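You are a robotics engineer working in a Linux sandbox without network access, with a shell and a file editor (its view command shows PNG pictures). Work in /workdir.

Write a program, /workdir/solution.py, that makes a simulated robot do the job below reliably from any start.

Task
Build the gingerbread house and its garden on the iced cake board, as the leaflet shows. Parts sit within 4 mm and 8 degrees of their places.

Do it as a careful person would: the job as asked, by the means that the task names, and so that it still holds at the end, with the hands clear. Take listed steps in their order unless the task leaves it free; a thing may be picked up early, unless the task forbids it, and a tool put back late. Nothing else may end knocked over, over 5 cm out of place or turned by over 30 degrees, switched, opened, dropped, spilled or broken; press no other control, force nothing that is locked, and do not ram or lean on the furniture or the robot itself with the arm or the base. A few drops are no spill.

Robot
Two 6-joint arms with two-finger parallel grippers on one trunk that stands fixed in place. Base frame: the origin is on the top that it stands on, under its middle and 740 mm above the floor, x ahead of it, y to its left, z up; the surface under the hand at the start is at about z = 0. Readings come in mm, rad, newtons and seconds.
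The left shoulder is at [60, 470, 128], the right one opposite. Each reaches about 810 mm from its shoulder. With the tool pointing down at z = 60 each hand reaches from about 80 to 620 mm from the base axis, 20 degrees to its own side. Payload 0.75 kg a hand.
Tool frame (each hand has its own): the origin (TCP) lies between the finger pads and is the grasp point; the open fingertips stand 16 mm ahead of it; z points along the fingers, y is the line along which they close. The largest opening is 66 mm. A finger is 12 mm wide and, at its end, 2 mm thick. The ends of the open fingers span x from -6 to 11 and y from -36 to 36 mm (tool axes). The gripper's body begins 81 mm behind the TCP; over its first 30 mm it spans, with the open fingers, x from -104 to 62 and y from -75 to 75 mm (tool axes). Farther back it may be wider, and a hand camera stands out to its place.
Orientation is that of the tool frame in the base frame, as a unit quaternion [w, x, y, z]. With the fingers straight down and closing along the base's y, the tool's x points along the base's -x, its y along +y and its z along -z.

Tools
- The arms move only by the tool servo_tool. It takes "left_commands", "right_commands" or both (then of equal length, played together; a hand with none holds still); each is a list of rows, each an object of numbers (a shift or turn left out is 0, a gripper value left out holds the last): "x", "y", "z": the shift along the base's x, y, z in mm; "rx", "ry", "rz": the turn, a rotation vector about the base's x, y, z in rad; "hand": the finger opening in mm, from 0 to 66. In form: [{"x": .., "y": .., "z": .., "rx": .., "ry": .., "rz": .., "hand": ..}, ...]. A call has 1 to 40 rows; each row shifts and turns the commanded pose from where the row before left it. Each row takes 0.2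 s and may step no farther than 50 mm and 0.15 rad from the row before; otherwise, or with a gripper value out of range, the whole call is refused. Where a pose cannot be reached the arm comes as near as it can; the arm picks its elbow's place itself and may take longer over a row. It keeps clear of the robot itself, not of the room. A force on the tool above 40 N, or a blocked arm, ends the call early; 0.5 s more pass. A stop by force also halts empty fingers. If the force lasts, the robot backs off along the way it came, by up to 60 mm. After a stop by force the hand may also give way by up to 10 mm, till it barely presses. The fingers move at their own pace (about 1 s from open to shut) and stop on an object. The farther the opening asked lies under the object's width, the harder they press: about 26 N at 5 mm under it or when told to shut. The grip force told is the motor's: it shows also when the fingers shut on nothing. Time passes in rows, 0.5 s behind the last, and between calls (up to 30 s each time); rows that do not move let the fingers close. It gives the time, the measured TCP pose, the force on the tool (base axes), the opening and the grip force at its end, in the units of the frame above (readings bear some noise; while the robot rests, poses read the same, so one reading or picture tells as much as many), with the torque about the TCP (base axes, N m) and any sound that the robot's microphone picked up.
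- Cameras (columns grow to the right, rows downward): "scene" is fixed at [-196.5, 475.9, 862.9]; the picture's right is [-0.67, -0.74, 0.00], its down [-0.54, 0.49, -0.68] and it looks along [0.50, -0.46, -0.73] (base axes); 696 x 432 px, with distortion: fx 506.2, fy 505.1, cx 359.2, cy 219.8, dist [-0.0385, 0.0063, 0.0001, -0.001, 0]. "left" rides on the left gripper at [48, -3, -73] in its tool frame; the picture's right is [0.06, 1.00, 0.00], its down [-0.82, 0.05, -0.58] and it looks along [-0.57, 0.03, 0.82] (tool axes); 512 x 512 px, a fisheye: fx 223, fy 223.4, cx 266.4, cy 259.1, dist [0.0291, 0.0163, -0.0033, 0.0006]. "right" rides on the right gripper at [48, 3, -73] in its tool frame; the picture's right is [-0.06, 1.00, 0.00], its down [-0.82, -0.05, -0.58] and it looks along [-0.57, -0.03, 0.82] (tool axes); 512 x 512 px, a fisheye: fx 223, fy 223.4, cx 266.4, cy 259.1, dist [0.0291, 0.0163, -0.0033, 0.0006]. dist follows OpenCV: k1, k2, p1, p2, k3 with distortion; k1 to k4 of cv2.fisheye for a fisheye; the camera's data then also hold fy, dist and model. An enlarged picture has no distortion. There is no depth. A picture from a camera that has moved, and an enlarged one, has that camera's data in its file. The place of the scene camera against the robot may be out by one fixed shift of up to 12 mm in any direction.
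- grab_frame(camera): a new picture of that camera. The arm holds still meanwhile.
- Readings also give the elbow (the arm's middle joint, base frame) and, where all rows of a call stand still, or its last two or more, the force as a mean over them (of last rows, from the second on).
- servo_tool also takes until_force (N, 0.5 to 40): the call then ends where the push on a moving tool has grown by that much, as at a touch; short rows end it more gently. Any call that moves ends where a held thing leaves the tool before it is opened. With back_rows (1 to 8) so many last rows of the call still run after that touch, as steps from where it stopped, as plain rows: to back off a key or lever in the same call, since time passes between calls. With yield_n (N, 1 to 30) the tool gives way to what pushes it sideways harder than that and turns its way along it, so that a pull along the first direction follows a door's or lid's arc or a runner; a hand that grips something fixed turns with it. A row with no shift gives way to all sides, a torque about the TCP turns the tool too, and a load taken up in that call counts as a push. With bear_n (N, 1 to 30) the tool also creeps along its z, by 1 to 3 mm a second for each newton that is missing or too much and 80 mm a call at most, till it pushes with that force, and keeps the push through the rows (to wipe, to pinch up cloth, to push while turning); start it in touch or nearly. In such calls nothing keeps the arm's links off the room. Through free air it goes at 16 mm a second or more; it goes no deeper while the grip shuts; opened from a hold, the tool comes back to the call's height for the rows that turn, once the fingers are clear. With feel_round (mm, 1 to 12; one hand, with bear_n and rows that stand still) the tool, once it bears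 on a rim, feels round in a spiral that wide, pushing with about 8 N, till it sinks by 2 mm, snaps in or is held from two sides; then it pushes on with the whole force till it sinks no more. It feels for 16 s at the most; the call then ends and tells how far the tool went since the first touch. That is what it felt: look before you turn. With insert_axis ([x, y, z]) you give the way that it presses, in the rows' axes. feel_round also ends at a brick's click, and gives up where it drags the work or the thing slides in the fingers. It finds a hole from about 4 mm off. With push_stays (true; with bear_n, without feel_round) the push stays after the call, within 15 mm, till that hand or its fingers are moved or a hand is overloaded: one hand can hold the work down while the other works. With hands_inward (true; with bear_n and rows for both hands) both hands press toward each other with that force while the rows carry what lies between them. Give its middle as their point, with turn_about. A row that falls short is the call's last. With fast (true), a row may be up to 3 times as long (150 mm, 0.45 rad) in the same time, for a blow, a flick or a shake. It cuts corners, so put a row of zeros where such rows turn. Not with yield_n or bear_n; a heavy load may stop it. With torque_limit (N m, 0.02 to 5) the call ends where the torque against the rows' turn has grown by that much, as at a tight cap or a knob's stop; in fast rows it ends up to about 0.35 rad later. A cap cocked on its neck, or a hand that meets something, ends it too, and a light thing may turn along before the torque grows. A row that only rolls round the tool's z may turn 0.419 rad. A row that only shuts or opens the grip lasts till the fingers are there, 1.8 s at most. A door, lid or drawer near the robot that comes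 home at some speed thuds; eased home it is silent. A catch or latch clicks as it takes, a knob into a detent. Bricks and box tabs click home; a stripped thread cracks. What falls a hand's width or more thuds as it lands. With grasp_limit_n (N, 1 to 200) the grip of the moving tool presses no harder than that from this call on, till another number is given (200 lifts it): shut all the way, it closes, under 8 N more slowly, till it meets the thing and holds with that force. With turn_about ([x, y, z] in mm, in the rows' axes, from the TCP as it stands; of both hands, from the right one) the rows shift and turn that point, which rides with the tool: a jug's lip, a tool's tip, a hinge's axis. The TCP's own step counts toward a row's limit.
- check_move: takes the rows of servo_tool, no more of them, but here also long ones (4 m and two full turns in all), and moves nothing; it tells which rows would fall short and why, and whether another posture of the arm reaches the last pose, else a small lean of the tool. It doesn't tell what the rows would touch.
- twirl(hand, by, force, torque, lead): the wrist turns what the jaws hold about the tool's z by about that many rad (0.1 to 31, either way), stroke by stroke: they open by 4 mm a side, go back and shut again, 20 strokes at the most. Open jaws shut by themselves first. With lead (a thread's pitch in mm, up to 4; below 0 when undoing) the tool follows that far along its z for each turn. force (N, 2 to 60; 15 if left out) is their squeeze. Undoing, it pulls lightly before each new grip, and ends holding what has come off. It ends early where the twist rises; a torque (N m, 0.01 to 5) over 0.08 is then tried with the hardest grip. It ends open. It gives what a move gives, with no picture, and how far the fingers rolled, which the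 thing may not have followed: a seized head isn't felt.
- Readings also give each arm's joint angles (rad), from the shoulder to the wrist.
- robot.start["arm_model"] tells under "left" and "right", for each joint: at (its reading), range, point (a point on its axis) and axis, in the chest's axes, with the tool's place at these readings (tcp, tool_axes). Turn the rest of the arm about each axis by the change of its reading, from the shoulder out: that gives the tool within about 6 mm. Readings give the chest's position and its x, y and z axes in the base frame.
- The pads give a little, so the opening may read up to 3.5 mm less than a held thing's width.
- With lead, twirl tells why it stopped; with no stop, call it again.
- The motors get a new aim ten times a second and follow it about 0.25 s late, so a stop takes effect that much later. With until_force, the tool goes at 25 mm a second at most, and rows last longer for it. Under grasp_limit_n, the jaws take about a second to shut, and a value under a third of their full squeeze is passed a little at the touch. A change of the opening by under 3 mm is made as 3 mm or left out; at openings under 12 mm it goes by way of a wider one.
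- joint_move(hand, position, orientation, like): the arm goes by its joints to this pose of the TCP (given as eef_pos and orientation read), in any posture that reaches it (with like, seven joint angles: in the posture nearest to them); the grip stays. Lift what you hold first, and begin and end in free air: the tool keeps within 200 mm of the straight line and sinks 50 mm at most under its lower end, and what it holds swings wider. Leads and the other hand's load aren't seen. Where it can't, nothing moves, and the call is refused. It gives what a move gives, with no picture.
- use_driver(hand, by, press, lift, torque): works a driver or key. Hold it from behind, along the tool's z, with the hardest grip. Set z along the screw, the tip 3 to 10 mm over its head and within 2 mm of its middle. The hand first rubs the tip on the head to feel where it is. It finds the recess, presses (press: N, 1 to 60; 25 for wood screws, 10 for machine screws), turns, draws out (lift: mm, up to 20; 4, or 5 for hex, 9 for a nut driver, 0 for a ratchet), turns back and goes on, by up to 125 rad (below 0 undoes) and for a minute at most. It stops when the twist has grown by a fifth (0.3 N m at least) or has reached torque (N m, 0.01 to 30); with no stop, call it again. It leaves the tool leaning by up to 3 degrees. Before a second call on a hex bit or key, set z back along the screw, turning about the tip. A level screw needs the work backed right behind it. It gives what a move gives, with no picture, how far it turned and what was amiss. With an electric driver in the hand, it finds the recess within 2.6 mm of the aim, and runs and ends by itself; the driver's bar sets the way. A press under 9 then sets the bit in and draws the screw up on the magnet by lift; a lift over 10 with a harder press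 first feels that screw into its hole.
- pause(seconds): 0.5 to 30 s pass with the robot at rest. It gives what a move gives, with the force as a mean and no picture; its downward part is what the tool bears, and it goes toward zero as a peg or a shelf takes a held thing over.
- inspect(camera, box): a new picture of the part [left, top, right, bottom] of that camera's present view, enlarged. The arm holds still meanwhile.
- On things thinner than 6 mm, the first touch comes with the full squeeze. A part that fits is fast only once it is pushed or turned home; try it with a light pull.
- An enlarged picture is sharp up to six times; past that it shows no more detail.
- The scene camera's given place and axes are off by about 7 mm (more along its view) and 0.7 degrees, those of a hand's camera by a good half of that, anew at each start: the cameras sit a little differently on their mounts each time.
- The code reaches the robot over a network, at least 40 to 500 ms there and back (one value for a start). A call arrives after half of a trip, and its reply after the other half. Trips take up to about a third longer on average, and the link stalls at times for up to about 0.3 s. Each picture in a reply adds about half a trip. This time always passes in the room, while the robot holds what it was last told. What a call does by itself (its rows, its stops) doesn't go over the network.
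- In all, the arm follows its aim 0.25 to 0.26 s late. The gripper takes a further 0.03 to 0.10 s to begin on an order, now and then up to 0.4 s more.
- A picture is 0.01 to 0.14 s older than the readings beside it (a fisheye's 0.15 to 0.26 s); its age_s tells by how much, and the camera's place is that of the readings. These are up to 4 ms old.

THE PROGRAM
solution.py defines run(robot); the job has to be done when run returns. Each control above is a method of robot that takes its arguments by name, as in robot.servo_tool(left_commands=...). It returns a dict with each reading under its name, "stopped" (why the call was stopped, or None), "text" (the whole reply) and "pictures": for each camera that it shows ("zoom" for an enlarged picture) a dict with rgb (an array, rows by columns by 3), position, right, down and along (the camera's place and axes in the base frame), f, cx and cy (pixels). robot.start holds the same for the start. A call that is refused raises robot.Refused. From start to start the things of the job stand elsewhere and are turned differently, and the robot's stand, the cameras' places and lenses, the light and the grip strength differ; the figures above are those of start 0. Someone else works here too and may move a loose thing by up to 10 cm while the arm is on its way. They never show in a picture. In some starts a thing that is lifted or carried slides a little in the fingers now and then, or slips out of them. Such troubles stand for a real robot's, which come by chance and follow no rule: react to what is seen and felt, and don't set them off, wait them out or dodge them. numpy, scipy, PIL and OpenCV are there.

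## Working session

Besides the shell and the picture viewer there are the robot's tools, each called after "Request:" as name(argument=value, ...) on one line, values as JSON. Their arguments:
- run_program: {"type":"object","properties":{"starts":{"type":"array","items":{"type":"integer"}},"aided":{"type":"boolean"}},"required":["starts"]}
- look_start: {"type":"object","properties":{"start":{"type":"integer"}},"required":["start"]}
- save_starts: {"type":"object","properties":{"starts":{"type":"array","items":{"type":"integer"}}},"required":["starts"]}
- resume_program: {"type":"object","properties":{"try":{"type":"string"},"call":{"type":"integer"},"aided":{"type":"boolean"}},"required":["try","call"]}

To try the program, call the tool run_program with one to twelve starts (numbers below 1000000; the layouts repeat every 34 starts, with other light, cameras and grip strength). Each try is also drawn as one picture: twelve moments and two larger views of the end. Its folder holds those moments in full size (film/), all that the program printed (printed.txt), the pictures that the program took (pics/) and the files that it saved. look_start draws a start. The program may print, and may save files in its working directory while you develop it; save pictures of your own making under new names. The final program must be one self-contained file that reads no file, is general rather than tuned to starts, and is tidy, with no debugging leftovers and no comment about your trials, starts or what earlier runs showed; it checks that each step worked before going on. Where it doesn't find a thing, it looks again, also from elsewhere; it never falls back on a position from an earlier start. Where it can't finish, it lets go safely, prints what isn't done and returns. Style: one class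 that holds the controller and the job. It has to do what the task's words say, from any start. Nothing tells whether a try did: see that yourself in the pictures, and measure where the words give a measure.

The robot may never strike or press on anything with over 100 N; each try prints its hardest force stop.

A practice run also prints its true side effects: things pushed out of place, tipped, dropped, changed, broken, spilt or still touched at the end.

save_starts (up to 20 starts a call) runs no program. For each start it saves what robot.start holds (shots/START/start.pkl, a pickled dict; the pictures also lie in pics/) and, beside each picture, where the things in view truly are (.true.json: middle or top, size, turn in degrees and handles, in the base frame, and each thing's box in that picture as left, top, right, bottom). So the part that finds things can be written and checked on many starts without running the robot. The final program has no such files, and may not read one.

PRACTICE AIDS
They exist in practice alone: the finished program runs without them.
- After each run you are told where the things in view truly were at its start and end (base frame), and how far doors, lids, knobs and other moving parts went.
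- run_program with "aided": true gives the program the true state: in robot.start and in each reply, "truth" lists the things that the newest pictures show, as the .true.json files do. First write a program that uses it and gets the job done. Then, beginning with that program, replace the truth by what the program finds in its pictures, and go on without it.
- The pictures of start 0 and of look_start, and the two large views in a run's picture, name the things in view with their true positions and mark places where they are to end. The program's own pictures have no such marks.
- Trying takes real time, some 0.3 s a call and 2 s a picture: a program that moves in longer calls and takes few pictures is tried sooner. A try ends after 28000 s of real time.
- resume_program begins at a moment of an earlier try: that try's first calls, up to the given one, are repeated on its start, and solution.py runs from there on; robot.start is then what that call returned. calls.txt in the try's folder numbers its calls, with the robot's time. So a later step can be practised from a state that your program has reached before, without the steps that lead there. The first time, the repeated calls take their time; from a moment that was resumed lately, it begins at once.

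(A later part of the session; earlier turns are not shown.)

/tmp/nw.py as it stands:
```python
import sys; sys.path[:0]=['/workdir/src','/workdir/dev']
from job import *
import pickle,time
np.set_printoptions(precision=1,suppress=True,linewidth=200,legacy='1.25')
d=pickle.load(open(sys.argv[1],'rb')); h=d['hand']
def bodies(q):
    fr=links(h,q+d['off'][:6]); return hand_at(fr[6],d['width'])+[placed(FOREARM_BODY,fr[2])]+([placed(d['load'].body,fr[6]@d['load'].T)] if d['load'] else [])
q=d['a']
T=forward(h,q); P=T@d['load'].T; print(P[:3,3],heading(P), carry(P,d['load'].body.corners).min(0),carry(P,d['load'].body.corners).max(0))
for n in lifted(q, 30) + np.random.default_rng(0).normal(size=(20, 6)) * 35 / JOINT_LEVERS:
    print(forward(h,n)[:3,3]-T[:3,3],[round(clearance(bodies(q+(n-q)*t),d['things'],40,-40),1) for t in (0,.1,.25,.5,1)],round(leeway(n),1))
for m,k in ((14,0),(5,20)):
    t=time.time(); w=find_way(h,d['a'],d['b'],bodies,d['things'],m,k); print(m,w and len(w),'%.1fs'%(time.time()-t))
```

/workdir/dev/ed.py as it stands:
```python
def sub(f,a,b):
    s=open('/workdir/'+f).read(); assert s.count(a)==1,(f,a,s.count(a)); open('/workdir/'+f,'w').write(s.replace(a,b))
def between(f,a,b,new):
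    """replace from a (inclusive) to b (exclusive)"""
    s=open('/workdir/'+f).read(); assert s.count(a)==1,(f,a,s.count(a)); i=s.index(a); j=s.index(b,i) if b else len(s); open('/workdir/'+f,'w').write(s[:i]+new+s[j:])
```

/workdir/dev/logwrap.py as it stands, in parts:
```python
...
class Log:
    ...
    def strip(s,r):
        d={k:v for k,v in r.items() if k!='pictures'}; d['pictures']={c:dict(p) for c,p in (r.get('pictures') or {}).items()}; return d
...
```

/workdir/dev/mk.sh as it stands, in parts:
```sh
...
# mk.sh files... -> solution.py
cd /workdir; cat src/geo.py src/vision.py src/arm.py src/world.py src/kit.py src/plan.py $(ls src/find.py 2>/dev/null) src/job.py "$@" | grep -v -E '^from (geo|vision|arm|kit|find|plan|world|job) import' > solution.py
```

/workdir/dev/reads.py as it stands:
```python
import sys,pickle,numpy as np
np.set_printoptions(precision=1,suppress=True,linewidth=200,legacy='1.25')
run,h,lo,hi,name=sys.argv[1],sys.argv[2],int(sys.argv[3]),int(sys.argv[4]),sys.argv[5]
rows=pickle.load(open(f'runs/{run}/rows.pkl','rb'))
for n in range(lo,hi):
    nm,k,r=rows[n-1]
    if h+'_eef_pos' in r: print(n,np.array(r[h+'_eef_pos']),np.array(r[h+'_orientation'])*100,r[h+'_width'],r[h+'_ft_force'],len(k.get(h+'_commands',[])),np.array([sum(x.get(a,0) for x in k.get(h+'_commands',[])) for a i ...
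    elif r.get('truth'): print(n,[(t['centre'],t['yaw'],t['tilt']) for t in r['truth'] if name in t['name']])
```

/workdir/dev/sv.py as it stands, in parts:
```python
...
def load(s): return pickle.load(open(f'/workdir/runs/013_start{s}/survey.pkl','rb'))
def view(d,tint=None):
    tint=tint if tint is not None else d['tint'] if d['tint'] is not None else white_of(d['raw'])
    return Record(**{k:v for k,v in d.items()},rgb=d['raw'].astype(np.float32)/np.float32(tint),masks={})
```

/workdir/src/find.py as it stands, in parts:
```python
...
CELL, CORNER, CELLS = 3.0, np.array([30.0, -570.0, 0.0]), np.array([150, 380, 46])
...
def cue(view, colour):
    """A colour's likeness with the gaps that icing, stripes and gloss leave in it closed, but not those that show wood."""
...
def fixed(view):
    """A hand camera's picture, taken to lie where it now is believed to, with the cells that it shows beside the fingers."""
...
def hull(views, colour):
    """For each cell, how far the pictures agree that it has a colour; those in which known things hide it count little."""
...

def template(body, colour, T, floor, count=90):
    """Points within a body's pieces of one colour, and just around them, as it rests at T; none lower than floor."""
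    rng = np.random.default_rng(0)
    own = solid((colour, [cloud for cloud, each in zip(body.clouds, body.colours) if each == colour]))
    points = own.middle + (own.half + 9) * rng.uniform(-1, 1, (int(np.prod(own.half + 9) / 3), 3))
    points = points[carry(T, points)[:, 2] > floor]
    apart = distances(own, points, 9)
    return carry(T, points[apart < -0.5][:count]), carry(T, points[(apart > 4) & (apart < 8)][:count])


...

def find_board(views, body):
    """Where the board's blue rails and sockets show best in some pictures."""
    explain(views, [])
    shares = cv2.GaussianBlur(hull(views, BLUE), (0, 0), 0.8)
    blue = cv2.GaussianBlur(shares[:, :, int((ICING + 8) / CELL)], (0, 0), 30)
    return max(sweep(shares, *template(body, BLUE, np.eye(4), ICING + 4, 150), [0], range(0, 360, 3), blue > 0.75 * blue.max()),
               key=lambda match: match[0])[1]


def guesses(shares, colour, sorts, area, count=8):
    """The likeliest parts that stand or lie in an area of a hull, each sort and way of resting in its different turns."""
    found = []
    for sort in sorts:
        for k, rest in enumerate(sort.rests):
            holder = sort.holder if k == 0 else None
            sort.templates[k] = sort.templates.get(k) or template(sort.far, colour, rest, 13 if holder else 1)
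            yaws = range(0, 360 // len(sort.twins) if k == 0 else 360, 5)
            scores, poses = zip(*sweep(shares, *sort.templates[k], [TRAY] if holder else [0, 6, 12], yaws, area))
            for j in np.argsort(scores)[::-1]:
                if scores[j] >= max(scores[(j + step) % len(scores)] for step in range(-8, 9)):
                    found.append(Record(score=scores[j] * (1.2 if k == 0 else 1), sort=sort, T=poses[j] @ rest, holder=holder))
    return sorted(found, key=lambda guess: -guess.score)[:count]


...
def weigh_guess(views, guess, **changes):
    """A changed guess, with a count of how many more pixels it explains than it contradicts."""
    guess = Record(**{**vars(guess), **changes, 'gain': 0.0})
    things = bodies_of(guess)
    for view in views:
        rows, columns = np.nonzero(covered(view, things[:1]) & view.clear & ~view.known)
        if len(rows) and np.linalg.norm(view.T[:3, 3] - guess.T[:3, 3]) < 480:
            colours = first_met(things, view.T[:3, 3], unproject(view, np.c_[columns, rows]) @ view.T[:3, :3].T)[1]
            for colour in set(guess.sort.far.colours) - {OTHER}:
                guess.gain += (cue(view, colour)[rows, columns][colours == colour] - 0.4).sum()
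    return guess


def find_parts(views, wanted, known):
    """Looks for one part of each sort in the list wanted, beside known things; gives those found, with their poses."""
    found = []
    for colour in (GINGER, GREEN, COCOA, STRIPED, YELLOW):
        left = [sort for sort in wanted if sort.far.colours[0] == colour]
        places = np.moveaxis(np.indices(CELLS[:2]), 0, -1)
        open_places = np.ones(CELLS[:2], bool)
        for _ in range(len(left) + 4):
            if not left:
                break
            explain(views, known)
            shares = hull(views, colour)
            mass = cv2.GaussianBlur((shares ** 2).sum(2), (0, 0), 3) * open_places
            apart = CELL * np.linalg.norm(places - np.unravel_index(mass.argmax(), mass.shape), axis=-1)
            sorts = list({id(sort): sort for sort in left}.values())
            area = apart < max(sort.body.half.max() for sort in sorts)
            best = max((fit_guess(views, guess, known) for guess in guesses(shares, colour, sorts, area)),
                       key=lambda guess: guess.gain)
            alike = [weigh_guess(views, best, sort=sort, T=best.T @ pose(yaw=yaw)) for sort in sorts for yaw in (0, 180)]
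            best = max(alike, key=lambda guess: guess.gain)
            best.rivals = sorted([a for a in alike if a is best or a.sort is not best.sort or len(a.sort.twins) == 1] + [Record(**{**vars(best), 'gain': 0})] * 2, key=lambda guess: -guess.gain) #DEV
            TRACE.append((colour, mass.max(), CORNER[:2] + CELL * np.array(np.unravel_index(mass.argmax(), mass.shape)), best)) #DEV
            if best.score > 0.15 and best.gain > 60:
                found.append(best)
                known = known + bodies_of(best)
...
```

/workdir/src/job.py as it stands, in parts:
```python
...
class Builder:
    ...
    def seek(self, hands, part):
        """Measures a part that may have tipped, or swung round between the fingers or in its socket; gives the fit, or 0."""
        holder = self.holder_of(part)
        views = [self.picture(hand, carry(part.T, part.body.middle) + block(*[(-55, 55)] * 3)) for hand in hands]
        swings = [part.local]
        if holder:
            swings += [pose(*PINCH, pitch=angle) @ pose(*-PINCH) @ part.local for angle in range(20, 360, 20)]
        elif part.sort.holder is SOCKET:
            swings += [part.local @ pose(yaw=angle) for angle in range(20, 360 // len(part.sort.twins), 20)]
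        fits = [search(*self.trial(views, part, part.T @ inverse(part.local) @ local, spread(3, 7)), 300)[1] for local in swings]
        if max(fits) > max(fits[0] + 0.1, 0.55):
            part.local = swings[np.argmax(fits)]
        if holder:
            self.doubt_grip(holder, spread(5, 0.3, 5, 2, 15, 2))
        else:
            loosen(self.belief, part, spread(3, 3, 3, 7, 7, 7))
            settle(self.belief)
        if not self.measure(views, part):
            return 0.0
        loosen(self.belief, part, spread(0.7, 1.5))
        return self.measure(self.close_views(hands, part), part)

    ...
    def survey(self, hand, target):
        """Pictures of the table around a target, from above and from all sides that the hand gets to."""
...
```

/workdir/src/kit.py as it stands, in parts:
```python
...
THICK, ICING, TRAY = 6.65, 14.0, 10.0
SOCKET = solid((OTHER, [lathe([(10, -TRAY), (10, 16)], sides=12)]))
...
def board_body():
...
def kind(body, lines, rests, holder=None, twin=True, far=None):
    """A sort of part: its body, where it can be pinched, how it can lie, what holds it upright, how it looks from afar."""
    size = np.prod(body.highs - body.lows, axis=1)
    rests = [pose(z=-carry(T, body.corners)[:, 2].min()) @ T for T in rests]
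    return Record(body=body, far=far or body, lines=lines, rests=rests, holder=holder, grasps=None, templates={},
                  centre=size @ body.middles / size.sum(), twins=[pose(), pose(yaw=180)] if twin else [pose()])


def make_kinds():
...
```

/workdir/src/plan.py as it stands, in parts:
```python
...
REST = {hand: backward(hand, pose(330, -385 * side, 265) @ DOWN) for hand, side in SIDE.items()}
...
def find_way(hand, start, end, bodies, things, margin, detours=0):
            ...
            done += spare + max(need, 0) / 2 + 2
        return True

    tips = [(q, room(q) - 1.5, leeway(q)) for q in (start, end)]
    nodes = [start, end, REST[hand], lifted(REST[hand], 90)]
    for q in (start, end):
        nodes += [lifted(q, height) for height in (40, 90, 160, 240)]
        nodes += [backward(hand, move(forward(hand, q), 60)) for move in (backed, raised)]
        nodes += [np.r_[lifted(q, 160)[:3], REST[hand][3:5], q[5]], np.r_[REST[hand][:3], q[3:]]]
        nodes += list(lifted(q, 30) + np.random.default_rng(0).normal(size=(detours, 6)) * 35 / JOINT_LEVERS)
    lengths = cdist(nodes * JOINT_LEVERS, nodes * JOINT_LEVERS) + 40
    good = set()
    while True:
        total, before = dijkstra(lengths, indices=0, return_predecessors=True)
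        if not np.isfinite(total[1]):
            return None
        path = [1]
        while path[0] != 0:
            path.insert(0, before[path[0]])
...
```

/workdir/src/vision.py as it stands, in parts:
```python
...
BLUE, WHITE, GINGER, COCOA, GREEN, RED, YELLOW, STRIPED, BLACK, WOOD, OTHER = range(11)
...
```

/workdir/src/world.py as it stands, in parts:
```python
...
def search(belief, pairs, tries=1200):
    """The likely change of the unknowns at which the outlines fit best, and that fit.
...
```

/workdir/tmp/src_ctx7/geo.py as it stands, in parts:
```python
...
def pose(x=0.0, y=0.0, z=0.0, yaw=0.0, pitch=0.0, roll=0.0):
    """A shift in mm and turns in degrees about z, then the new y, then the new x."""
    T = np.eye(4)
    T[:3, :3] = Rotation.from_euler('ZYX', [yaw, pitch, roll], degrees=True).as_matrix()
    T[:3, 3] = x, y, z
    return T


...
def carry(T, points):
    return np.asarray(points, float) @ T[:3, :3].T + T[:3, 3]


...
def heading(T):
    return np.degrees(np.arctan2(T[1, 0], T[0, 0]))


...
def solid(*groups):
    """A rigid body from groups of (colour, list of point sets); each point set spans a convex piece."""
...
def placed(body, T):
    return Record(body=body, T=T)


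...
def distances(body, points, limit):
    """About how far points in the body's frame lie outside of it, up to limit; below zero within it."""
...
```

View /workdir/tmp/m.png

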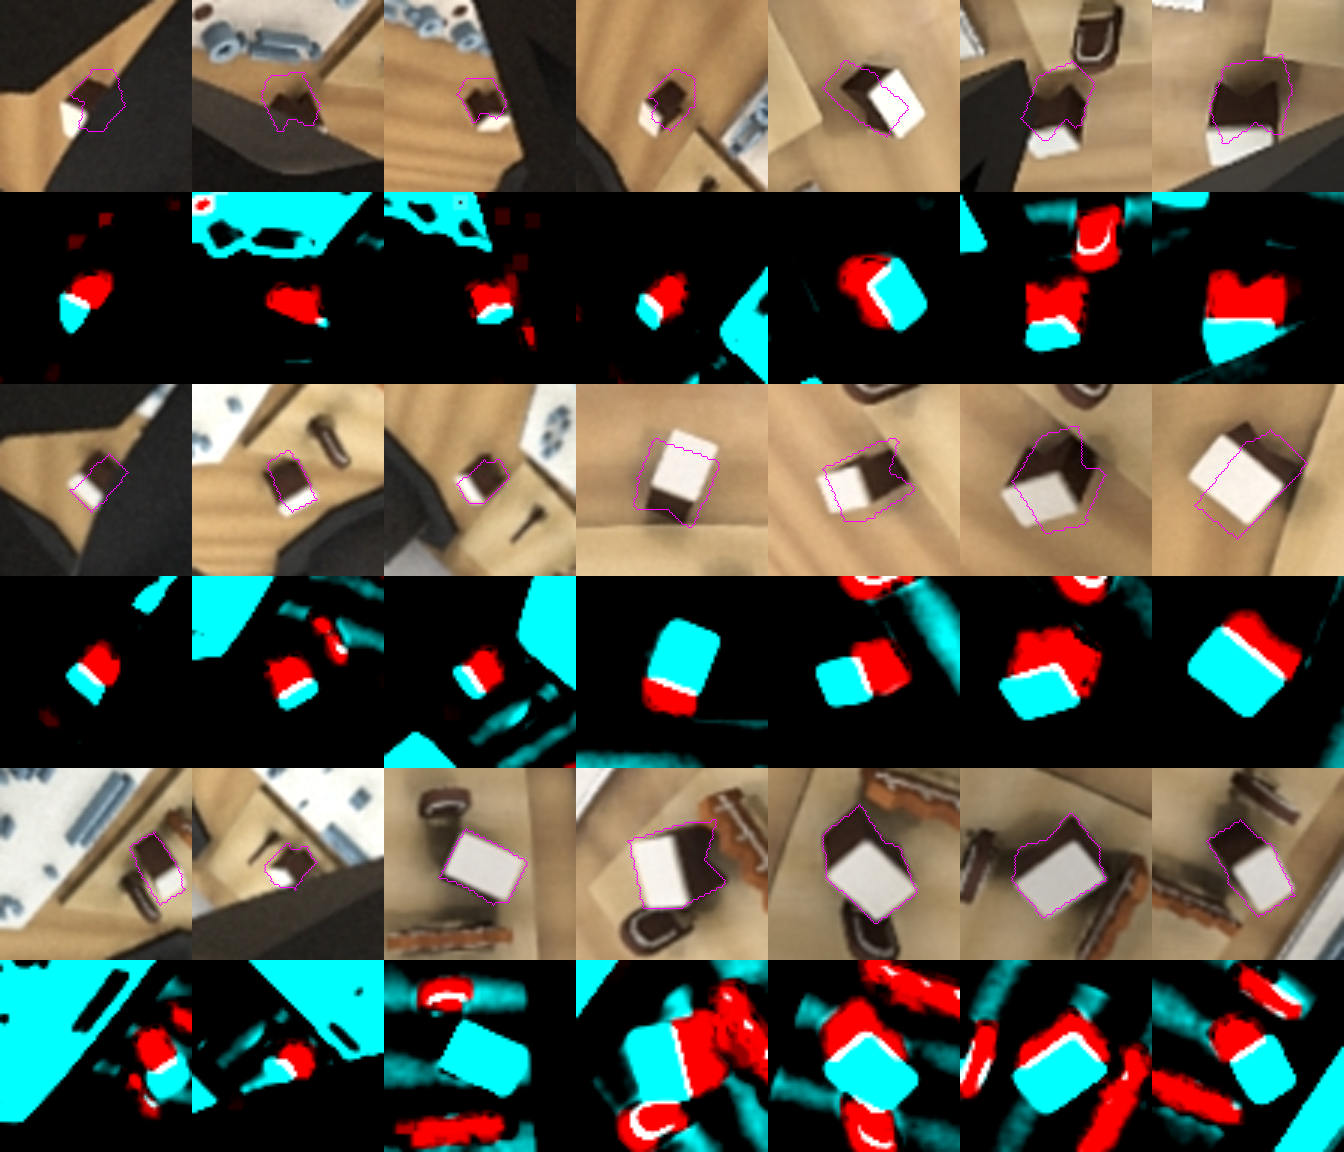

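```bash
cd /workdir && cp -r src tmp/src_ctx9a && cat > /tmp/e3.py <<'E'
import sys; sys.path.insert(0,'/workdir/dev')
from ed import *
between('src/find.py','def template(','def find_board(','''def template(body, colours, T, floor, count=90):
    """For each colour, weighted points within a body's pieces of it and just around them; the body rests at T, over floor."""
    rng, marks = np.random.default_rng(0), {}
    for colour in colours:
        own = solid((colour, [cloud for cloud, each in zip(body.clouds, body.colours) if each == colour]))
        points = own.middle + (own.half + 9) * rng.uniform(-1, 1, (int(np.prod(own.half + 9) / 3), 3))
        points = points[carry(T, points)[:, 2] > floor]
        apart = distances(own, points, 9)
        within, around = points[apart < -0.5][:count], points[(apart > 4) & (apart < 8)][:count]
        weights = np.repeat([1 / max(len(within), 1), -0.7 / len(around)], [len(within), len(around)])
        marks[colour] = carry(T, np.r_[within, around]), np.float32(weights)
    return marks


def sweep(hulls, marks, levels, yaws, area):
    """For each yaw, how well and where in an area a template best matches the hulls; it may stand on several levels."""
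    middle = next(iter(marks.values()))[0].mean(0) * [1, 1, 0]
    strides, spots = np.array([CELLS[1] * CELLS[2], CELLS[2], 1]), np.argwhere(area)
    for yaw in yaws:
        scores = 0
        for colour, (points, weights) in marks.items():
            steps = np.floor(carry(pose(CELL / 2, CELL / 2, 0, yaw), points - middle) / CELL).astype(int) @ strides
            cells = (spots @ strides[:2])[:, None] + steps
            scores += np.array([hulls[colour].take(cells + int(level / CELL), mode='clip') @ weights for level in levels])
        level, spot = np.unravel_index(scores.argmax(), scores.shape)
        yield scores.max(), pose(*CORNER[:2] + (spots[spot] + 0.5) * CELL, levels[level], yaw) @ pose(*-middle)


''')
sub('src/find.py','''    return max(sweep(shares, *template(body, BLUE, np.eye(4), ICING + 4, 150), [0], range(0, 360, 3), blue > 0.75 * blue.max()),
               key=lambda match: match[0])[1]
''','''    marks = template(body, [BLUE], np.eye(4), ICING + 4, 150)
    return max(sweep({BLUE: shares}, marks, [0], range(0, 360, 3), blue > 0.75 * blue.max()), key=lambda match: match[0])[1]
''')
sub('src/find.py','def guesses(shares, colour, sorts, area, count=8):\n    """The likeliest parts that stand or lie in an area of a hull,','def guesses(hulls, sorts, area, count=8):\n    """The likeliest parts that stand or lie in an area of the hulls,')
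sub('src/find.py','template(sort.far, colour, rest, 13 if holder else 1)','template(sort.far, sort.colours, rest, 13 if holder else 1)')
sub('src/find.py','sweep(shares, *sort.templates[k],','sweep(hulls, sort.templates[k],')
sub('src/find.py','for colour in set(guess.sort.far.colours) - {OTHER}:','for colour in guess.sort.colours:')
sub('src/find.py','if sort.far.colours[0] == colour]','if sort.colours[0] == colour]')
sub('src/find.py','''            shares = hull(views, colour)
            mass = cv2.GaussianBlur((shares ** 2).sum(2), (0, 0), 3) * open_places
''','''            hulls = {each: hull(views, each) for each in {each for sort in left for each in sort.colours}}
            mass = cv2.GaussianBlur((hulls[colour] ** 2).sum(2), (0, 0), 3) * open_places
''')
sub('src/find.py','guesses(shares, colour, sorts, area))','guesses(hulls, sorts, area))')
sub('src/kit.py','''    return Record(body=body, far=far or body, lines=lines, rests=rests, holder=holder, grasps=None, templates={},
''','''    colours = [colour for colour in dict.fromkeys((far or body).colours) if colour != OTHER]
    return Record(body=body, far=far or body, colours=colours, lines=lines, rests=rests, holder=holder, grasps=None, templates={},
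''')
sub('src/plan.py','''np.r_[REST[hand][:3], q[3:]]]
''','''np.r_[REST[hand][:3], q[3:]]]
        nodes += [np.r_[q[0], -0.05, elbow, q[3:]] for elbow in (1.5, 1.9)]
''')
sub('src/job.py','''        elif part.sort.holder is SOCKET:
''','''        elif part.T[2, 2] > 0.9 and (part.parent is None or part.sort.holder is SOCKET):
''')
sub('src/job.py','tipped, or swung round between the fingers or in its socket;','tipped, or swung round between the fingers or on its foot;')
E
python3 /tmp/e3.py; cd dev; python3 /tmp/nw.py ../runs/018_start81/noway677.pkl 2>&1 | tail -3; cat > surveys.py <<'E'
"""surveys.py pkl... : find_parts again, errors against the truth (true parts matched by name and distance)"""
from sv import *
from find import *
import re
K=make_kinds(); nm={id(v):k for k,v in K.items()}
NAMES={'gingerbread wall':'wall','gingerbread roof':'roof','split-top tree biscuit':'split-top tree','pointed tree biscuit':'pointed tree','gingerbread fence':'fence','candy cane':'cane','chocolate door biscuit':'door'}
for a in sys.argv[1:]:
    D=pickle.load(open(a,'rb')); n=int(re.search(r'survey(\d+)',a)[1]); d=os.path.dirname(a)
    rows=pickle.load(open(d+'/rows.pkl','rb')); tr={}
    for r in rows[max(0,n-70):n]:
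        for t in r[2].get('truth') or []: tr[(t['name'],*np.round(np.array(t['centre'])/20))]=t
    V=[fixed(view(d)) for d in D['views']]
    known=[placed(board_body() if k=='board' else K[k].body,T) for k,T,f in D['things'] if f]
    t=time.time(); want=[K[k] for k,T,f in D['things'] if not f]; F=find_parts(V,want,known); out=[]
    for g in F:
        name=nm[id(g.sort)]; me=carry(g.T,g.sort.body.middle); c=[t for t in tr.values() if NAMES.get(t['name'],t['name'])==name]
        if c:
            t_=min(c,key=lambda t:np.linalg.norm(me-t['centre'])); per=360/len(g.sort.twins)
            e=np.linalg.norm(me-t_['centre']); y=(heading(g.T)-t_['yaw']+90)%180-90
            if e>7 or abs(y)>8 or name in('chimney',): out.append('%s %.0fmm %.0fdeg up%.2f g%d'%(name,e,y,g.T[2,2],g.gain))
        else: out.append('%s ? %s yaw%.0f up%.2f g%d'%(name,me.round(),heading(g.T),g.T[2,2],g.gain))
    print(a.split('/')[-2][-2:],n,'%d/%d %.0fs'%(len(F),len(want),time.time()-t),'; '.join(out),flush=True)
E
R=/workdir/runs; (python3 surveys.py $R/018_start{68/survey82,69/survey73,72/survey74,75/survey77}.pkl $R/017_start{44/survey76,45/survey74,46/survey74,47/survey75}.pkl > /tmp/sa.txt 2>&1 &); python3 surveys.py $R/018_start{79/survey74,80/survey74,81/survey78,87/survey75}.pkl $R/017_start{48/survey75,49/survey74,50/survey80,51/survey80}.pkl; sleep 5; cat /tmp/sa.txt
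```

```text
    T=forward(h,q); P=T@d['load'].T; print(P[:3,3],heading(P), carry(P,d['load'].body.corners).min(0),carry(P,d['load'].body.corners).max(0))
                        ^^^^^^^^^^^
AttributeError: 'NoneType' object has no attribute 'T'
79 74 17/17 26s chimney ? [ 125. -153.   19.] yaw97 up1.00 g992
80 74 17/17 26s roof 9mm 1deg up0.99 g11009; chimney ? [ 120. -221.   19.] yaw83 up1.00 g1493; lollipop ? [ 278. -444.   47.] yaw89 up1.00 g238
81 78 17/17 27s roof 7mm 1deg up1.00 g11402; window gable 7mm 0deg up1.00 g5214; doorway gable 7mm 1deg up1.00 g4076; wall 8mm 1deg up1.00 g3417; chimney 4mm -4deg up1.00 g1747; cane 8mm 6deg up1.00 g392
87 75 17/17 26s roof 8mm -0deg up1.00 g12788; window gable 8mm -1deg up1.00 g4383; doorway gable 9mm -0deg up1.00 g5462; wall 9mm -0deg up1.00 g3661; wall 8mm -0deg up1.00 g3611; chimney ? [ 122. -259.   18.] yaw67 up1.00 g1754; lollipop ? [ 285. -445.   47.] yaw88 up1.00 g223
48 75 17/17 26s chimney ? [ 239. -249.   28.] yaw29 up1.00 g1919
49 74 17/17 24s chimney ? [ 207. -257.   28.] yaw55 up1.00 g1515; lollipop ? [ 281. -397.   47.] yaw96 up1.00 g143
50 80 17/17 25s chimney ? [ 117. -169.   19.] yaw33 up1.00 g850; door 6mm 10deg up1.00 g491
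51 80 17/17 26s door 4mm -11deg up1.00 g595; chimney ? [ 209. -352.   27.] yaw82 up1.00 g1854; cane 7mm -1deg up1.00 g375; lollipop ? [ 279. -448.   44.] yaw96 up1.00 g212
68 82 17/17 25s chimney ? [ 246. -241.   24.] yaw-174 up0.99 g1178; lollipop ? [ 294. -444.   47.] yaw103 up1.00 g166
69 73 17/17 27s doorway gable 7mm 0deg up1.00 g3952; pointed tree 7mm -9deg up1.00 g1204; door 4mm 9deg up1.00 g601; chimney ? [ 148. -196.   17.] yaw171 up1.00 g1779; cane 8mm -2deg up1.00 g388; lollipop ? [ 291. -392.   46.] yaw89 up1.00 g244
72 74 17/17 27s door 2mm 10deg up1.00 g546; chimney ? [ 204. -256.   28.] yaw31 up1.00 g1775; lollipop ? [ 286. -396.   46.] yaw96 up1.00 g236
75 77 17/17 25s roof 14mm -1deg up-0.99 g12906; chimney ? [ 163. -149.   25.] yaw50 up1.00 g1243; door 3mm 12deg up1.00 g436; lollipop ? [ 288. -395.   46.] yaw96 up1.00 g152
44 76 17/17 26s door 2mm 8deg up1.00 g522; chimney ? [ 123. -143.   20.] yaw11 up1.00 g921; lollipop ? [ 282. -395.   48.] yaw92 up1.00 g257
45 74 17/17 23s chimney ? [ 125. -152.   19.] yaw97 up1.00 g798; lollipop ? [ 279. -392.   46.] yaw89 up1.00 g237
46 74 17/17 26s roof 7mm -1deg up1.00 g11761; roof 8mm -2deg up0.99 g10269; chimney ? [ 121. -220.   20.] yaw79 up1.00 g1066; door 6mm 9deg up1.00 g469; lollipop ? [ 279. -444.   47.] yaw89 up1.00 g288
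47 75 17/17 26s roof 8mm 2deg up1.00 g11628; window gable 8mm 1deg up1.00 g5411; doorway gable 8mm 1deg up1.00 g3702; wall 9mm 0deg up1.00 g3537; pointed tree 7mm -1deg up1.00 g1115; door 5mm 9deg up1.00 g578; chimney ? [ 149. -230.   17.] yaw152 up1.00 g1755; cane 8mm 6deg up1.00 g443; lollipop ? [ 289. -390.   47.] yaw99 up1.00 g185
```

```bash
cd /workdir && cat > /tmp/e4.py <<'E'
import sys; sys.path.insert(0,'/workdir/dev')
from ed import *
sub('src/find.py','''            for colour in guess.sort.colours:
                guess.gain += (cue(view, colour)[rows, columns][colours == colour] - 0.4).sum()
''','''            cues = [cue(view, colour)[rows, columns] for colour in guess.sort.colours]
            for colour, like in zip(guess.sort.colours, [cues[0] - sum(cues[1:])] + cues[1:]):
                guess.gain += (like[colours == colour] - 0.4).sum()
''')
sub('src/find.py','[0, 6, 12]','range(0, 13, 3)')
E
python3 /tmp/e4.py; cd dev; sed -i "s/^T=forward.*//" /tmp/nw.py; python3 /tmp/nw.py ../runs/018_start81/noway677.pkl 2>&1 | tail -2
R=/workdir/runs; (python3 surveys.py $R/018_start{68/survey82,69/survey73,72/survey74,75/survey77}.pkl $R/017_start{44/survey76,45/survey74,46/survey74,47/survey75}.pkl > /tmp/sa.txt 2>&1 &); python3 surveys.py $R/018_start{79/survey74,80/survey74,81/survey78,87/survey75}.pkl $R/017_start{48/survey75,49/survey74,50/survey80,51/survey80}.pkl > /tmp/sb.txt; sleep 5; cat /tmp/sa.txt /tmp/sb.txt | python3 -c "
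import sys
for l in sys.stdin:
    p=l.strip().split('; '); print(l[:18],[x for x in p if 'chimney' in x or 'roof' in x or 'up1.00' not in x])"
```

```text
                             ^
NameError: name 'T' is not defined
68 82 17/17 27s ch ['68 82 17/17 27s chimney ? [ 246. -241.   24.] yaw-174 up0.99 g964']
69 73 17/17 28s ro ['69 73 17/17 28s roof 7mm 2deg up1.00 g11671', 'chimney ? [ 148. -196.   17.] yaw171 up1.00 g1628']
72 74 17/17 27s do ['chimney ? [ 204. -256.   28.] yaw31 up1.00 g1583']
75 77 17/17 29s ch ['75 77 17/17 29s chimney ? [ 162. -150.   25.] yaw86 up1.00 g1281', 'lollipop ? [ 290. -346.    9.] yaw-179 up0.05 g72']
44 76 17/17 28s do ['chimney ? [ 124. -144.   21.] yaw13 up1.00 g873']
45 74 17/17 26s ch ['45 74 17/17 26s chimney ? [ 125. -153.   19.] yaw93 up1.00 g742']
46 74 17/17 27s ro ['46 74 17/17 27s roof 7mm -1deg up1.00 g11624', 'chimney ? [ 123. -221.   21.] yaw75 up1.00 g1003']
47 75 17/17 28s ro ['47 75 17/17 28s roof 8mm 2deg up1.00 g11471', 'chimney ? [ 149. -230.   17.] yaw152 up1.00 g1632']
79 74 17/17 28s ch ['79 74 17/17 28s chimney ? [ 125. -153.   19.] yaw97 up1.00 g945']
80 74 17/17 28s ro ['80 74 17/17 28s roof 7mm 1deg up0.99 g10877', 'chimney ? [ 120. -221.   19.] yaw83 up1.00 g1360']
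81 78 17/17 28s ro ['81 78 17/17 28s roof 8mm 1deg up1.00 g11218', 'chimney 4mm -4deg up1.00 g1631']
87 75 17/17 28s ro ['87 75 17/17 28s roof 8mm -0deg up1.00 g12677', 'chimney ? [ 122. -259.   18.] yaw67 up1.00 g1636']
48 75 17/17 29s ch ['48 75 17/17 29s chimney ? [ 239. -249.   28.] yaw29 up1.00 g1713']
49 74 17/17 28s ch ['49 74 17/17 28s chimney ? [ 207. -257.   28.] yaw55 up1.00 g1258']
50 80 17/17 28s ch ['50 80 17/17 28s chimney ? [ 117. -168.   18.] yaw22 up1.00 g775']
51 80 17/17 27s do ['chimney ? [ 209. -352.   27.] yaw82 up1.00 g1567']
```

```bash
cd /workdir && grep -E "ROUTE|grasped|way |TROUBLE|PLACED|DOWN|SURVEY|FOUND roof|round|text|stopped|reach" runs/018_start69/log.txt | awk -F'[][ ]' '{n=$2+0; if (n>620) print}' | grep -v "way " | cut -c1-300
```

```text
[623 1095s] PLACED door attempt 0 True miss 1.33 mm 0.95 deg
[623 1102s] ROUTE roof [('left', array([-0.,  0., 14.]), array([ 0.22, -0.13, -0.97])), ('right', array([-50.,  28.,   3.]), array([ 0.97, -0.26, -0.  ])), ('left', array([ 0.,  0., 16.]), array([-0.  , -0.87, -0.5 ]))] 15.524045840145423
[628 1118s]   round -307 of 435
[638 1128s] grasped 15.5 17.4 [ 0.34  0.22 -0.38] [ 0.1  -0.12 -0.34]
[646 1152s]   round -142 of 195
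[649 1161s]   round 0 of 0
[658 1175s] grasped 5.9 7.0 [-0.18 -1.03  0.65] [ 0.07 -0.23 -0.17]
[664 1189s]   round 0 of 0
[667 1200s]   round -145 of 153
[685 1223s] grasped 16.3 17.4 [ 0.2  -0.16 -1.41] [-0.48 -0.01 -0.13]
[694 1258s]   round -51 of 57
[720 1308s] DOWN 0 True height 4.7 top 8.7
[739 1346s] DOWN 1 True height 5.5 top 8.9
[776 1404s] DOWN 2 True height 7.8 top 15.2
[794 1435s] DOWN 3 True height 33.9 top 36.6
[821 1484s] DOWN 4 True height 3.6 top 8.6
[852 1530s] TROUBLE roof a part has slipped out of the fingers
[894 1642s] SURVEY 16 views 11 found
[920 1746s] SURVEY 28 views 11 found
[948 1857s] SURVEY 40 views 11 found
[980 2015s] SURVEY 54 views 11 found
[980 2015s] FOUND roof [245. 402.   8.] yaw -88 up 1.00 score 0.70 gain 30991
[980 2018s] ROUTE roof [('left', array([ 0.,  0., 14.]), array([-0.  , -0.26, -0.97])), ('right', array([25., 28.,  3.]), array([-0.5 , -0.87, -0.  ])), ('left', array([ 0.,  0., 16.]), array([ 0.75, -0.43, -0.5 ]))] 16.715979262587023
[983 2033s]   round -391 of 392
[991 2039s] grasped 15.5 17.4 [0.51 0.29 0.39] [-0.27  0.2   0.08]
[998 2051s]   round -278 of 278
[1001 2058s]   round -2 of 8
[1010 2071s] grasped 5.9 7.0 [ 0.18 -0.71  1.4 ] [-0.12  0.09 -0.03]
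[1016 2082s]   round 4 of 7
[1019 2088s]   round -221 of 322
[1029 2099s] grasped 16.6 17.4 [-0.02 -0.1   0.16] [ 0.08 -0.42 -0.01]
[1039 2142s]   round -161 of 314
[1052 2175s] TROUBLE roof a move was stopped: out of reach
[1059 2194s] ROUTE roof [('left', array([ 1., -1., 16.]), array([ 0.65, -0.23, -0.73])), ('right', array([-13., -35.,   3.]), array([0.71, 0.71, 0.  ])), ('left', array([ 0.,  0., 16.]), array([-0.  , -0.87, -0.5 ]))] 19.8427069192523
[1063 2215s]   round -130 of 235
[1066 2225s]   round 30 of 151
[1078 2239s] grasped 5.5 7.0 [-0.62 -0.37  0.32] [-0.05 -0.03  0.14]
[1084 2259s]   round -18 of 18
[1087 2266s]   round -139 of 144
[1096 2278s] grasped 16.6 17.4 [ 0.33  0.45 -0.69] [-0.19  0.22  0.05]
[1108 2316s]   round 38 of 261
[1108 2316s] TROUBLE roof the roof has swung round in the hand
[1108 2317s] ROUTE roof [('left', array([ 0., -0., 16.]), array([ 0.01, -0.67, -0.74])), ('right', array([-50.,  28.,   3.]), array([ 0.87, -0.5 , -0.  ]))] 20.249098843610223
[1112 2352s]   round -269 of 294
[1115 2360s]   round -2 of 15
[1123 2371s] grasped 5.5 7.0 [ 0.13  0.01 -0.55] [0.38 0.17 0.13]
[1132 2415s]   round 0 of 121
[1169 2509s] DOWN 0 True height 25.3 top 40.1
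[1183 2546s] TROUBLE roof a move was stopped: stopped in row 9 (right hand): the held thing left the tool; the commanded pose is now the measured one
[1185 2550s] TROUBLE roof a part has slipped out of the fingers
[1240 2669s] SURVEY 20 views 11 found
[1266 2766s] SURVEY 32 views 11 found
[1294 2900s] SURVEY 44 views 11 found
[1326 3060s] SURVEY 58 views 11 found
[1326 3060s] FOUND roof [346. -90.  10.] yaw -147 up 1.00 score 0.26 gain 10583
[1326 3060s] ROUTE roof [('right', array([ 0.,  0., 14.]), array([-0.26,  0.  , -0.97]))] 4.023583282658164
[1331 3079s] TROUBLE roof the roof is not where it was
```

```bash
cd /workdir && awk -F'[][ ]' '{n=$2+0; if (n>=688 && n<=742) print}' runs/018_start69/log.txt | cut -c1-200; python3 dev/reads.py 018_start69 left 692 741 roof | grep '(' | cut -c1-150
```

```text
[688 1229s] way right 1 [ 17. -14.  98.  -0.  96.  17.]
[689 1234s] way left 2 [ 54.  36.  54.  10.  76. 145.]
[691 1249s] way right 1 [ 73.   5. 124. -91.  39. 116.]
[694 1257s]   squash 0.942 width 15.5 of 17.4
[694 1257s]   see lr roof q0.73 ['138/159 0.15', '155/168 0.13'] moved [ 0.2 -0.   0.5] [ 0.4 -0.7  0.3] err [-0.5  0.2 -0. ] 0.4
[694 1258s]   round -51 of 57
[696 1260s]   squash 0.942 width 15.5 of 17.4
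[696 1261s]   see l board q0.93 ['181/182 0.25'] moved [ 0.2 -0.1 -0. ] [-0.  0. -0.] 
[696 1262s]   see r board q0.93 ['34/44 0.46'] moved [ 0.2  0.1 -0.1] [ 0. -0.  0.] 
[696 1262s]   see lr window gable q0.75 ['19/25 0.32', '53/60 0.20'] moved [-0.1  0.2 -0.1] [ 0. -0. -0.] err [-0.5  0.4  0.2] -0.3
[696 1262s]   see lr doorway gable q0.69 ['20/26 1.43', '110/174 0.28'] moved [ 0.1 -0.   0.1] [ 0.  -0.   0.1] err [-0.8  0.6  0.4] -0.3
[696 1263s]   see lr roof q0.71 ['145/169 0.14', '137/148 0.90'] moved [0.  0.  0.1] [ 0. -0. -0.] err [-0.7 -0.1 -0.5] 0.4
[696 1263s]   app 9.57 lost 0.0 [-0.3   3.27 -2.2 ] [-0.4   1.13 -0.42] None
[697 1265s]   app 3.63 lost 0.0 [-0.11 -0.14  0.09] [ 0.05  0.24 -0.17] [-3.0, 4.1, 1.6]
[698 1267s]   app 1.11 lost 0.0 [-1.25  1.35 -0.97] [ 0.14  0.33 -0.18] [-12.7, 18.1, 1.2]
[699 1268s]   app -3.71 lost 0.0 [ 1.15 -2.63  1.82] [-0.23 -0.21  0.25] [10.2, -12.8, 4.1]
[700 1269s]   app 5.46 lost 0.0 [-0.24 -0.32  0.2 ] [-0.24 -0.04  0.27] [5.8, -9.3, -0.6]
[701 1271s]   app 4.82 lost 1.5 [ 0.26  0.59 -0.38] [-0.07  0.11  0.01] [-2.6, 3.9, -0.2]
[702 1272s]   app 4.64 lost 3.2 [ 0.04  0.92 -0.61] [0.01 0.19 0.  ] [-8.2, 12.7, -0.6]
[703 1273s]   app 1.85 lost 2.2 [-1.01  0.68 -0.5 ] [ 0.09  0.43 -0.02] [3.7, -4.4, 4.2]
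[704 1274s]   app 0.23 lost 1.5 [ 0.01 -0.6   0.4 ] [-0.06  0.09 -0.13] [3.8, -2.5, 4.7]
[706 1277s]   squash 0.946 width 15.5 of 17.4
[706 1277s]   see l board q0.95 ['192/199 0.27'] moved [ 0. -0. -0.] [-0.  0.  0.] 
[706 1278s]   see r board q0.92 ['33/46 0.21'] moved [-0.1 -0.   0. ] [-0.  0.  0.] 
[706 1278s]   see lr window gable q0.76 ['23/29 0.55', '48/55 0.19'] moved [-0.   0.1 -0.1] [ 0. -0. -0.] err [-0.5  0.4  0.1] -0.4
[706 1279s]   see lr doorway gable q0.68 ['23/27 0.95', '113/171 0.32'] moved [-0.   0.1 -0.1] [ 0. -0.  0.] err [0.1 0.5 0.3] -0.3
[706 1279s]   see lr roof q0.76 ['152/177 0.20', '151/163 0.19'] moved [ 0.1 -0.  -0.5] [-0.5 -0.   0.1] err [-0.3  0.   0. ] 0.1
[706 1279s]   app 6.94 lost 0.0 [ 0.02 -0.55  0.37] [ 0.37  0.1  -0.19] None
[707 1282s]   app 3.25 lost 0.0 [ 0.47  0.39 -0.24] [ 0.46  0.04 -0.1 ] [-12.5, 16.9, -0.1]
[708 1283s]   app 0.87 lost 0.0 [ 0.17 -0.22  0.16] [ 0.31  0.05 -0.1 ] [-10.6, 14.5, -0.1]
[709 1284s]   down lost 0.0 h 15.6 [-1.72  0.61 -0.5 ] [ 0.57  0.14 -0.03] [-13.2, 19.3, 0.2]
[710 1287s]   down lost 0.1 h 14.3 [-1.58  0.99 -0.74] [ 0.58  0.15 -0.03] [-6.6, 10.5, 0.5]
[711 1289s]   down lost 0.0 h 11.8 [-0.56  0.31 -0.24] [ 0.01  0.55 -0.17] [-3.8, 6.3, 2.8]
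[712 1291s]   down lost 0.9 h 11.0 [-0.72  0.97 -0.69] [0.26 0.49 0.01] [0.3, 2.3, 5.0]
[713 1293s]   down lost 0.0 h 7.6 [-1.29  0.59 -0.46] [ 0.36  0.39 -0.22] [-11.5, 18.6, -0.4]
[714 1295s]   down lost 1.3 h 7.1 [-1.57  0.71 -0.55] [ 0.37  0.39 -0.22] [3.1, -1.0, 6.9]
[715 1298s]   down lost 0.3 h 5.1 [-2.25  0.3  -0.31] [ 0.62  0.46 -0.37] [4.4, -3.0, 8.6]
[716 1300s]   down lost 0.3 h 3.8 [-1.99 -0.68  0.36] [ 0.14  0.12 -0.43] [-2.2, 11.4, 3.3]
[717 1303s]   down lost 0.0 h -2.8 [ 3.1  -0.81  0.69] [-0.16 -0.29  0.12] [-6.6, 12.6, 3.0]
[720 1307s]   squash 0.939 width 15.2 of 17.4
[720 1307s]   see l board q0.94 ['199/229 0.31'] moved [ 0.1 -0.1 -0. ] [-0.  0. -0.] 
[720 1308s]   see r board q0.91 ['45/64 0.13'] moved [-0.  0.  0.] [-0.  0.  0.] 
[720 1308s]   see lr window gable q0.70 ['3/7 0.06', '23/27 0.10'] moved [-0.3  0.2 -0.2] [-0.1 -0.3 -0.4] err [-0.8  1.9 -0.1] 0.2
[720 1308s]   see lr doorway gable q0.79 ['4/4 0.07', '86/129 0.11'] moved [-0.7  1.  -0.1] [0.1 0.4 0.6] err [-0.9  0.3  0.2] 0.3
[720 1308s]   see lr roof q0.65 ['148/174 0.14', '158/178 0.24'] moved [0.3 1.8 4.4] [-0.1 -1.1 -0.5] err [-1.1  0.3 -0.6] 0.5
[720 1308s] DOWN 0 True height 4.7 top 8.7
[721 1314s]   app -3.11 lost 0.0 [-0.92  3.74 -2.55] [-0.43  1.15  0.12] [15.0, -21.6, 1.4]
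[722 1316s]   app 6.20 lost 0.0 [-0.51  1.96 -1.34] [-0.01  0.72  0.19] [14.8, -21.6, 1.5]
[723 1317s]   app 2.20 lost 0.0 [ 1.08 -1.    0.72] [-0.08  0.28 -0.05] [0.6, -1.6, -0.5]
[724 1318s]   app 7.73 lost 6.6 [-0.67  4.15 -2.82] [ 0.41  0.59 -0.3 ] [-10.2, 15.2, -0.8]
[726 1320s]   squash 0.938 width 15.2 of 17.4
[726 1321s]   see l board q0.96 ['179/187 0.24'] moved [ 0. -0. -0.] [-0.  0. -0.] 
[726 1321s]   see r board q0.89 ['28/41 0.27'] moved [-0.  0.  0.] [-0.  0.  0.] 
[726 1321s]   see lr window gable q0.79 ['15/19 0.19', '55/63 0.16'] moved [0. 0. 0.] [ 0.1 -0.   0.1] err [-0.8 -0.2  0. ] 0.3
[726 1322s]   see lr doorway gable q0.73 ['19/22 0.15', '99/168 0.60'] moved [-0. -0. -0.] [-0.1 -0.1 -0. ] err [-0.9  1.2  0. ] 0.0
[726 1322s]   see lr roof q0.71 ['152/182 0.14', '130/144 0.18'] moved [ 0.1 -0.1 -0.2] [-0.2  0.   0.1] err [-0.6  0.7 -0.4] 0.1
[726 1322s]   app 14.72 lost 0.0 [-0.43  4.1  -2.77] [ 0.5   0.54 -0.57] None
[727 1325s]   app 5.84 lost 0.0 [-0.43  0.6  -0.42] [0.53 0.28 0.17] [2.8, -3.6, 5.0]
[728 1326s]   app 4.10 lost 0.5 [0.22 0.01 0.01] [0.44 0.36 0.09] [-8.3, 12.2, -0.5]
[729 1327s]   app -0.08 lost 0.0 [ 0.15 -0.18  0.13] [0.04 0.3  0.18] [-13.3, 19.1, 0.7]
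[730 1328s]   down lost 0.0 h 14.7 [-0.03  0.53 -0.35] [0.05 0.31 0.18] [-13.3, 20.2, 0.3]
[731 1330s]   down lost 0.0 h 10.9 [-0.39  1.91 -1.3 ] [ 0.46  0.35 -0.39] [0.8, -0.7, 3.2]
[732 1332s]   down lost 0.0 h 7.1 [ 1.04 -0.55  0.42] [ 0.15 -0.1   0.09] [5.1, -7.2, 5.1]
[733 1334s]   down lost 0.0 h 5.5 [ 0.59 -0.33  0.25] [ 0.09 -0.17  0.17] [-13.3, 20.1, 0.5]
[734 1336s]   down lost 0.0 h 4.2 [ 0.04 -0.26  0.18] [ 0.09 -0.16  0.17] [-13.1, 18.6, 0.6]
[735 1339s]   down lost 0.0 h 1.5 [-1.47  0.53 -0.43] [ 0.16 -0.08  0.07] [-14.6, 21.0, 0.9]
[736 1341s]   down lost 0.0 h -0.6 [-1.59  0.34 -0.31] [ 0.25  0.14 -0.19] [-6.5, 10.4, 3.5]
[739 1345s]   squash 0.939 width 15.2 of 17.4
[739 1345s]   see l board q0.96 ['190/199 0.26'] moved [ 0. -0. -0.] [-0.  0. -0.] 
[739 1345s]   see r board q0.86 ['44/63 0.18'] moved [ 0.  0. -0.] [-0.  0.  0.] 
[739 1345s]   see lr window gable q0.88 ['6/6 0.13', '28/30 0.07'] moved [ 0.3 -0.4  0.1] [-0.1  0.1  0.4] err [-0.5  0.2  0.1] -0.3
[739 1345s]   see lr doorway gable q0.59 ['4/4 0.17', '103/141 0.17'] moved [ 0.8 -0.4 -0.4] [0.4 2.1 0.4] err [-0.1  0.9 -0.4] -0.5
[739 1346s]   see lr roof q0.71 ['150/176 0.12', '156/172 0.23'] moved [-0.2  0.1  0.8] [0.2 0.3 0.3] err [-1.1  0.3 -0.4] 0.1
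[739 1346s] DOWN 1 True height 5.5 top 8.9
[740 1351s]   app -4.77 lost 0.0 [-2.18  2.54 -1.81] [-0.33 -0.07 -0.19] [8.3, -11.9, 0.8]
[741 1353s]   app 7.89 lost 0.0 [-0.21  2.07 -1.4 ] [-0.24  0.   -0.18] [14.6, -21.7, 2.1]
[742 1354s]   app 3.61 lost 0.0 [-0.31  0.65 -0.45] [ 0.01  0.08 -0.15] [-6.3, 8.1, 0.1]
693 [([249.0, 398.0, 22.0], -89.0, 0), ([372.0, -15.0, 129.0], 4.0, 45)]
694 [([249.0, 398.0, 22.0], -89.0, 0), ([372.0, -15.0, 129.0], 4.0, 45)]
695 [([249.0, 398.0, 22.0], -89.0, 0), ([372.0, -15.0, 129.0], 4.0, 45)]
696 [([249.0, 398.0, 22.0], -89.0, 0), ([372.0, -15.0, 129.0], 4.0, 45)]
705 [([249.0, 398.0, 22.0], -89.0, 0), ([372.0, -16.0, 118.0], 4.0, 45)]
706 [([249.0, 398.0, 22.0], -89.0, 0), ([372.0, -16.0, 118.0], 4.0, 45)]
719 [([249.0, 398.0, 22.0], -89.0, 0), ([371.0, -32.0, 107.0], 3.0, 45)]
720 [([249.0, 398.0, 22.0], -89.0, 0), ([371.0, -32.0, 107.0], 3.0, 45)]
725 [([249.0, 398.0, 22.0], -89.0, 0), ([371.0, -16.0, 128.0], 4.0, 44)]
726 [([249.0, 398.0, 22.0], -89.0, 0), ([371.0, -16.0, 128.0], 4.0, 44)]
738 [([249.0, 398.0, 22.0], -89.0, 0), ([375.0, -33.0, 108.0], 4.0, 44)]
739 [([249.0, 398.0, 22.0], -89.0, 0), ([375.0, -33.0, 108.0], 4.0, 44)]
```

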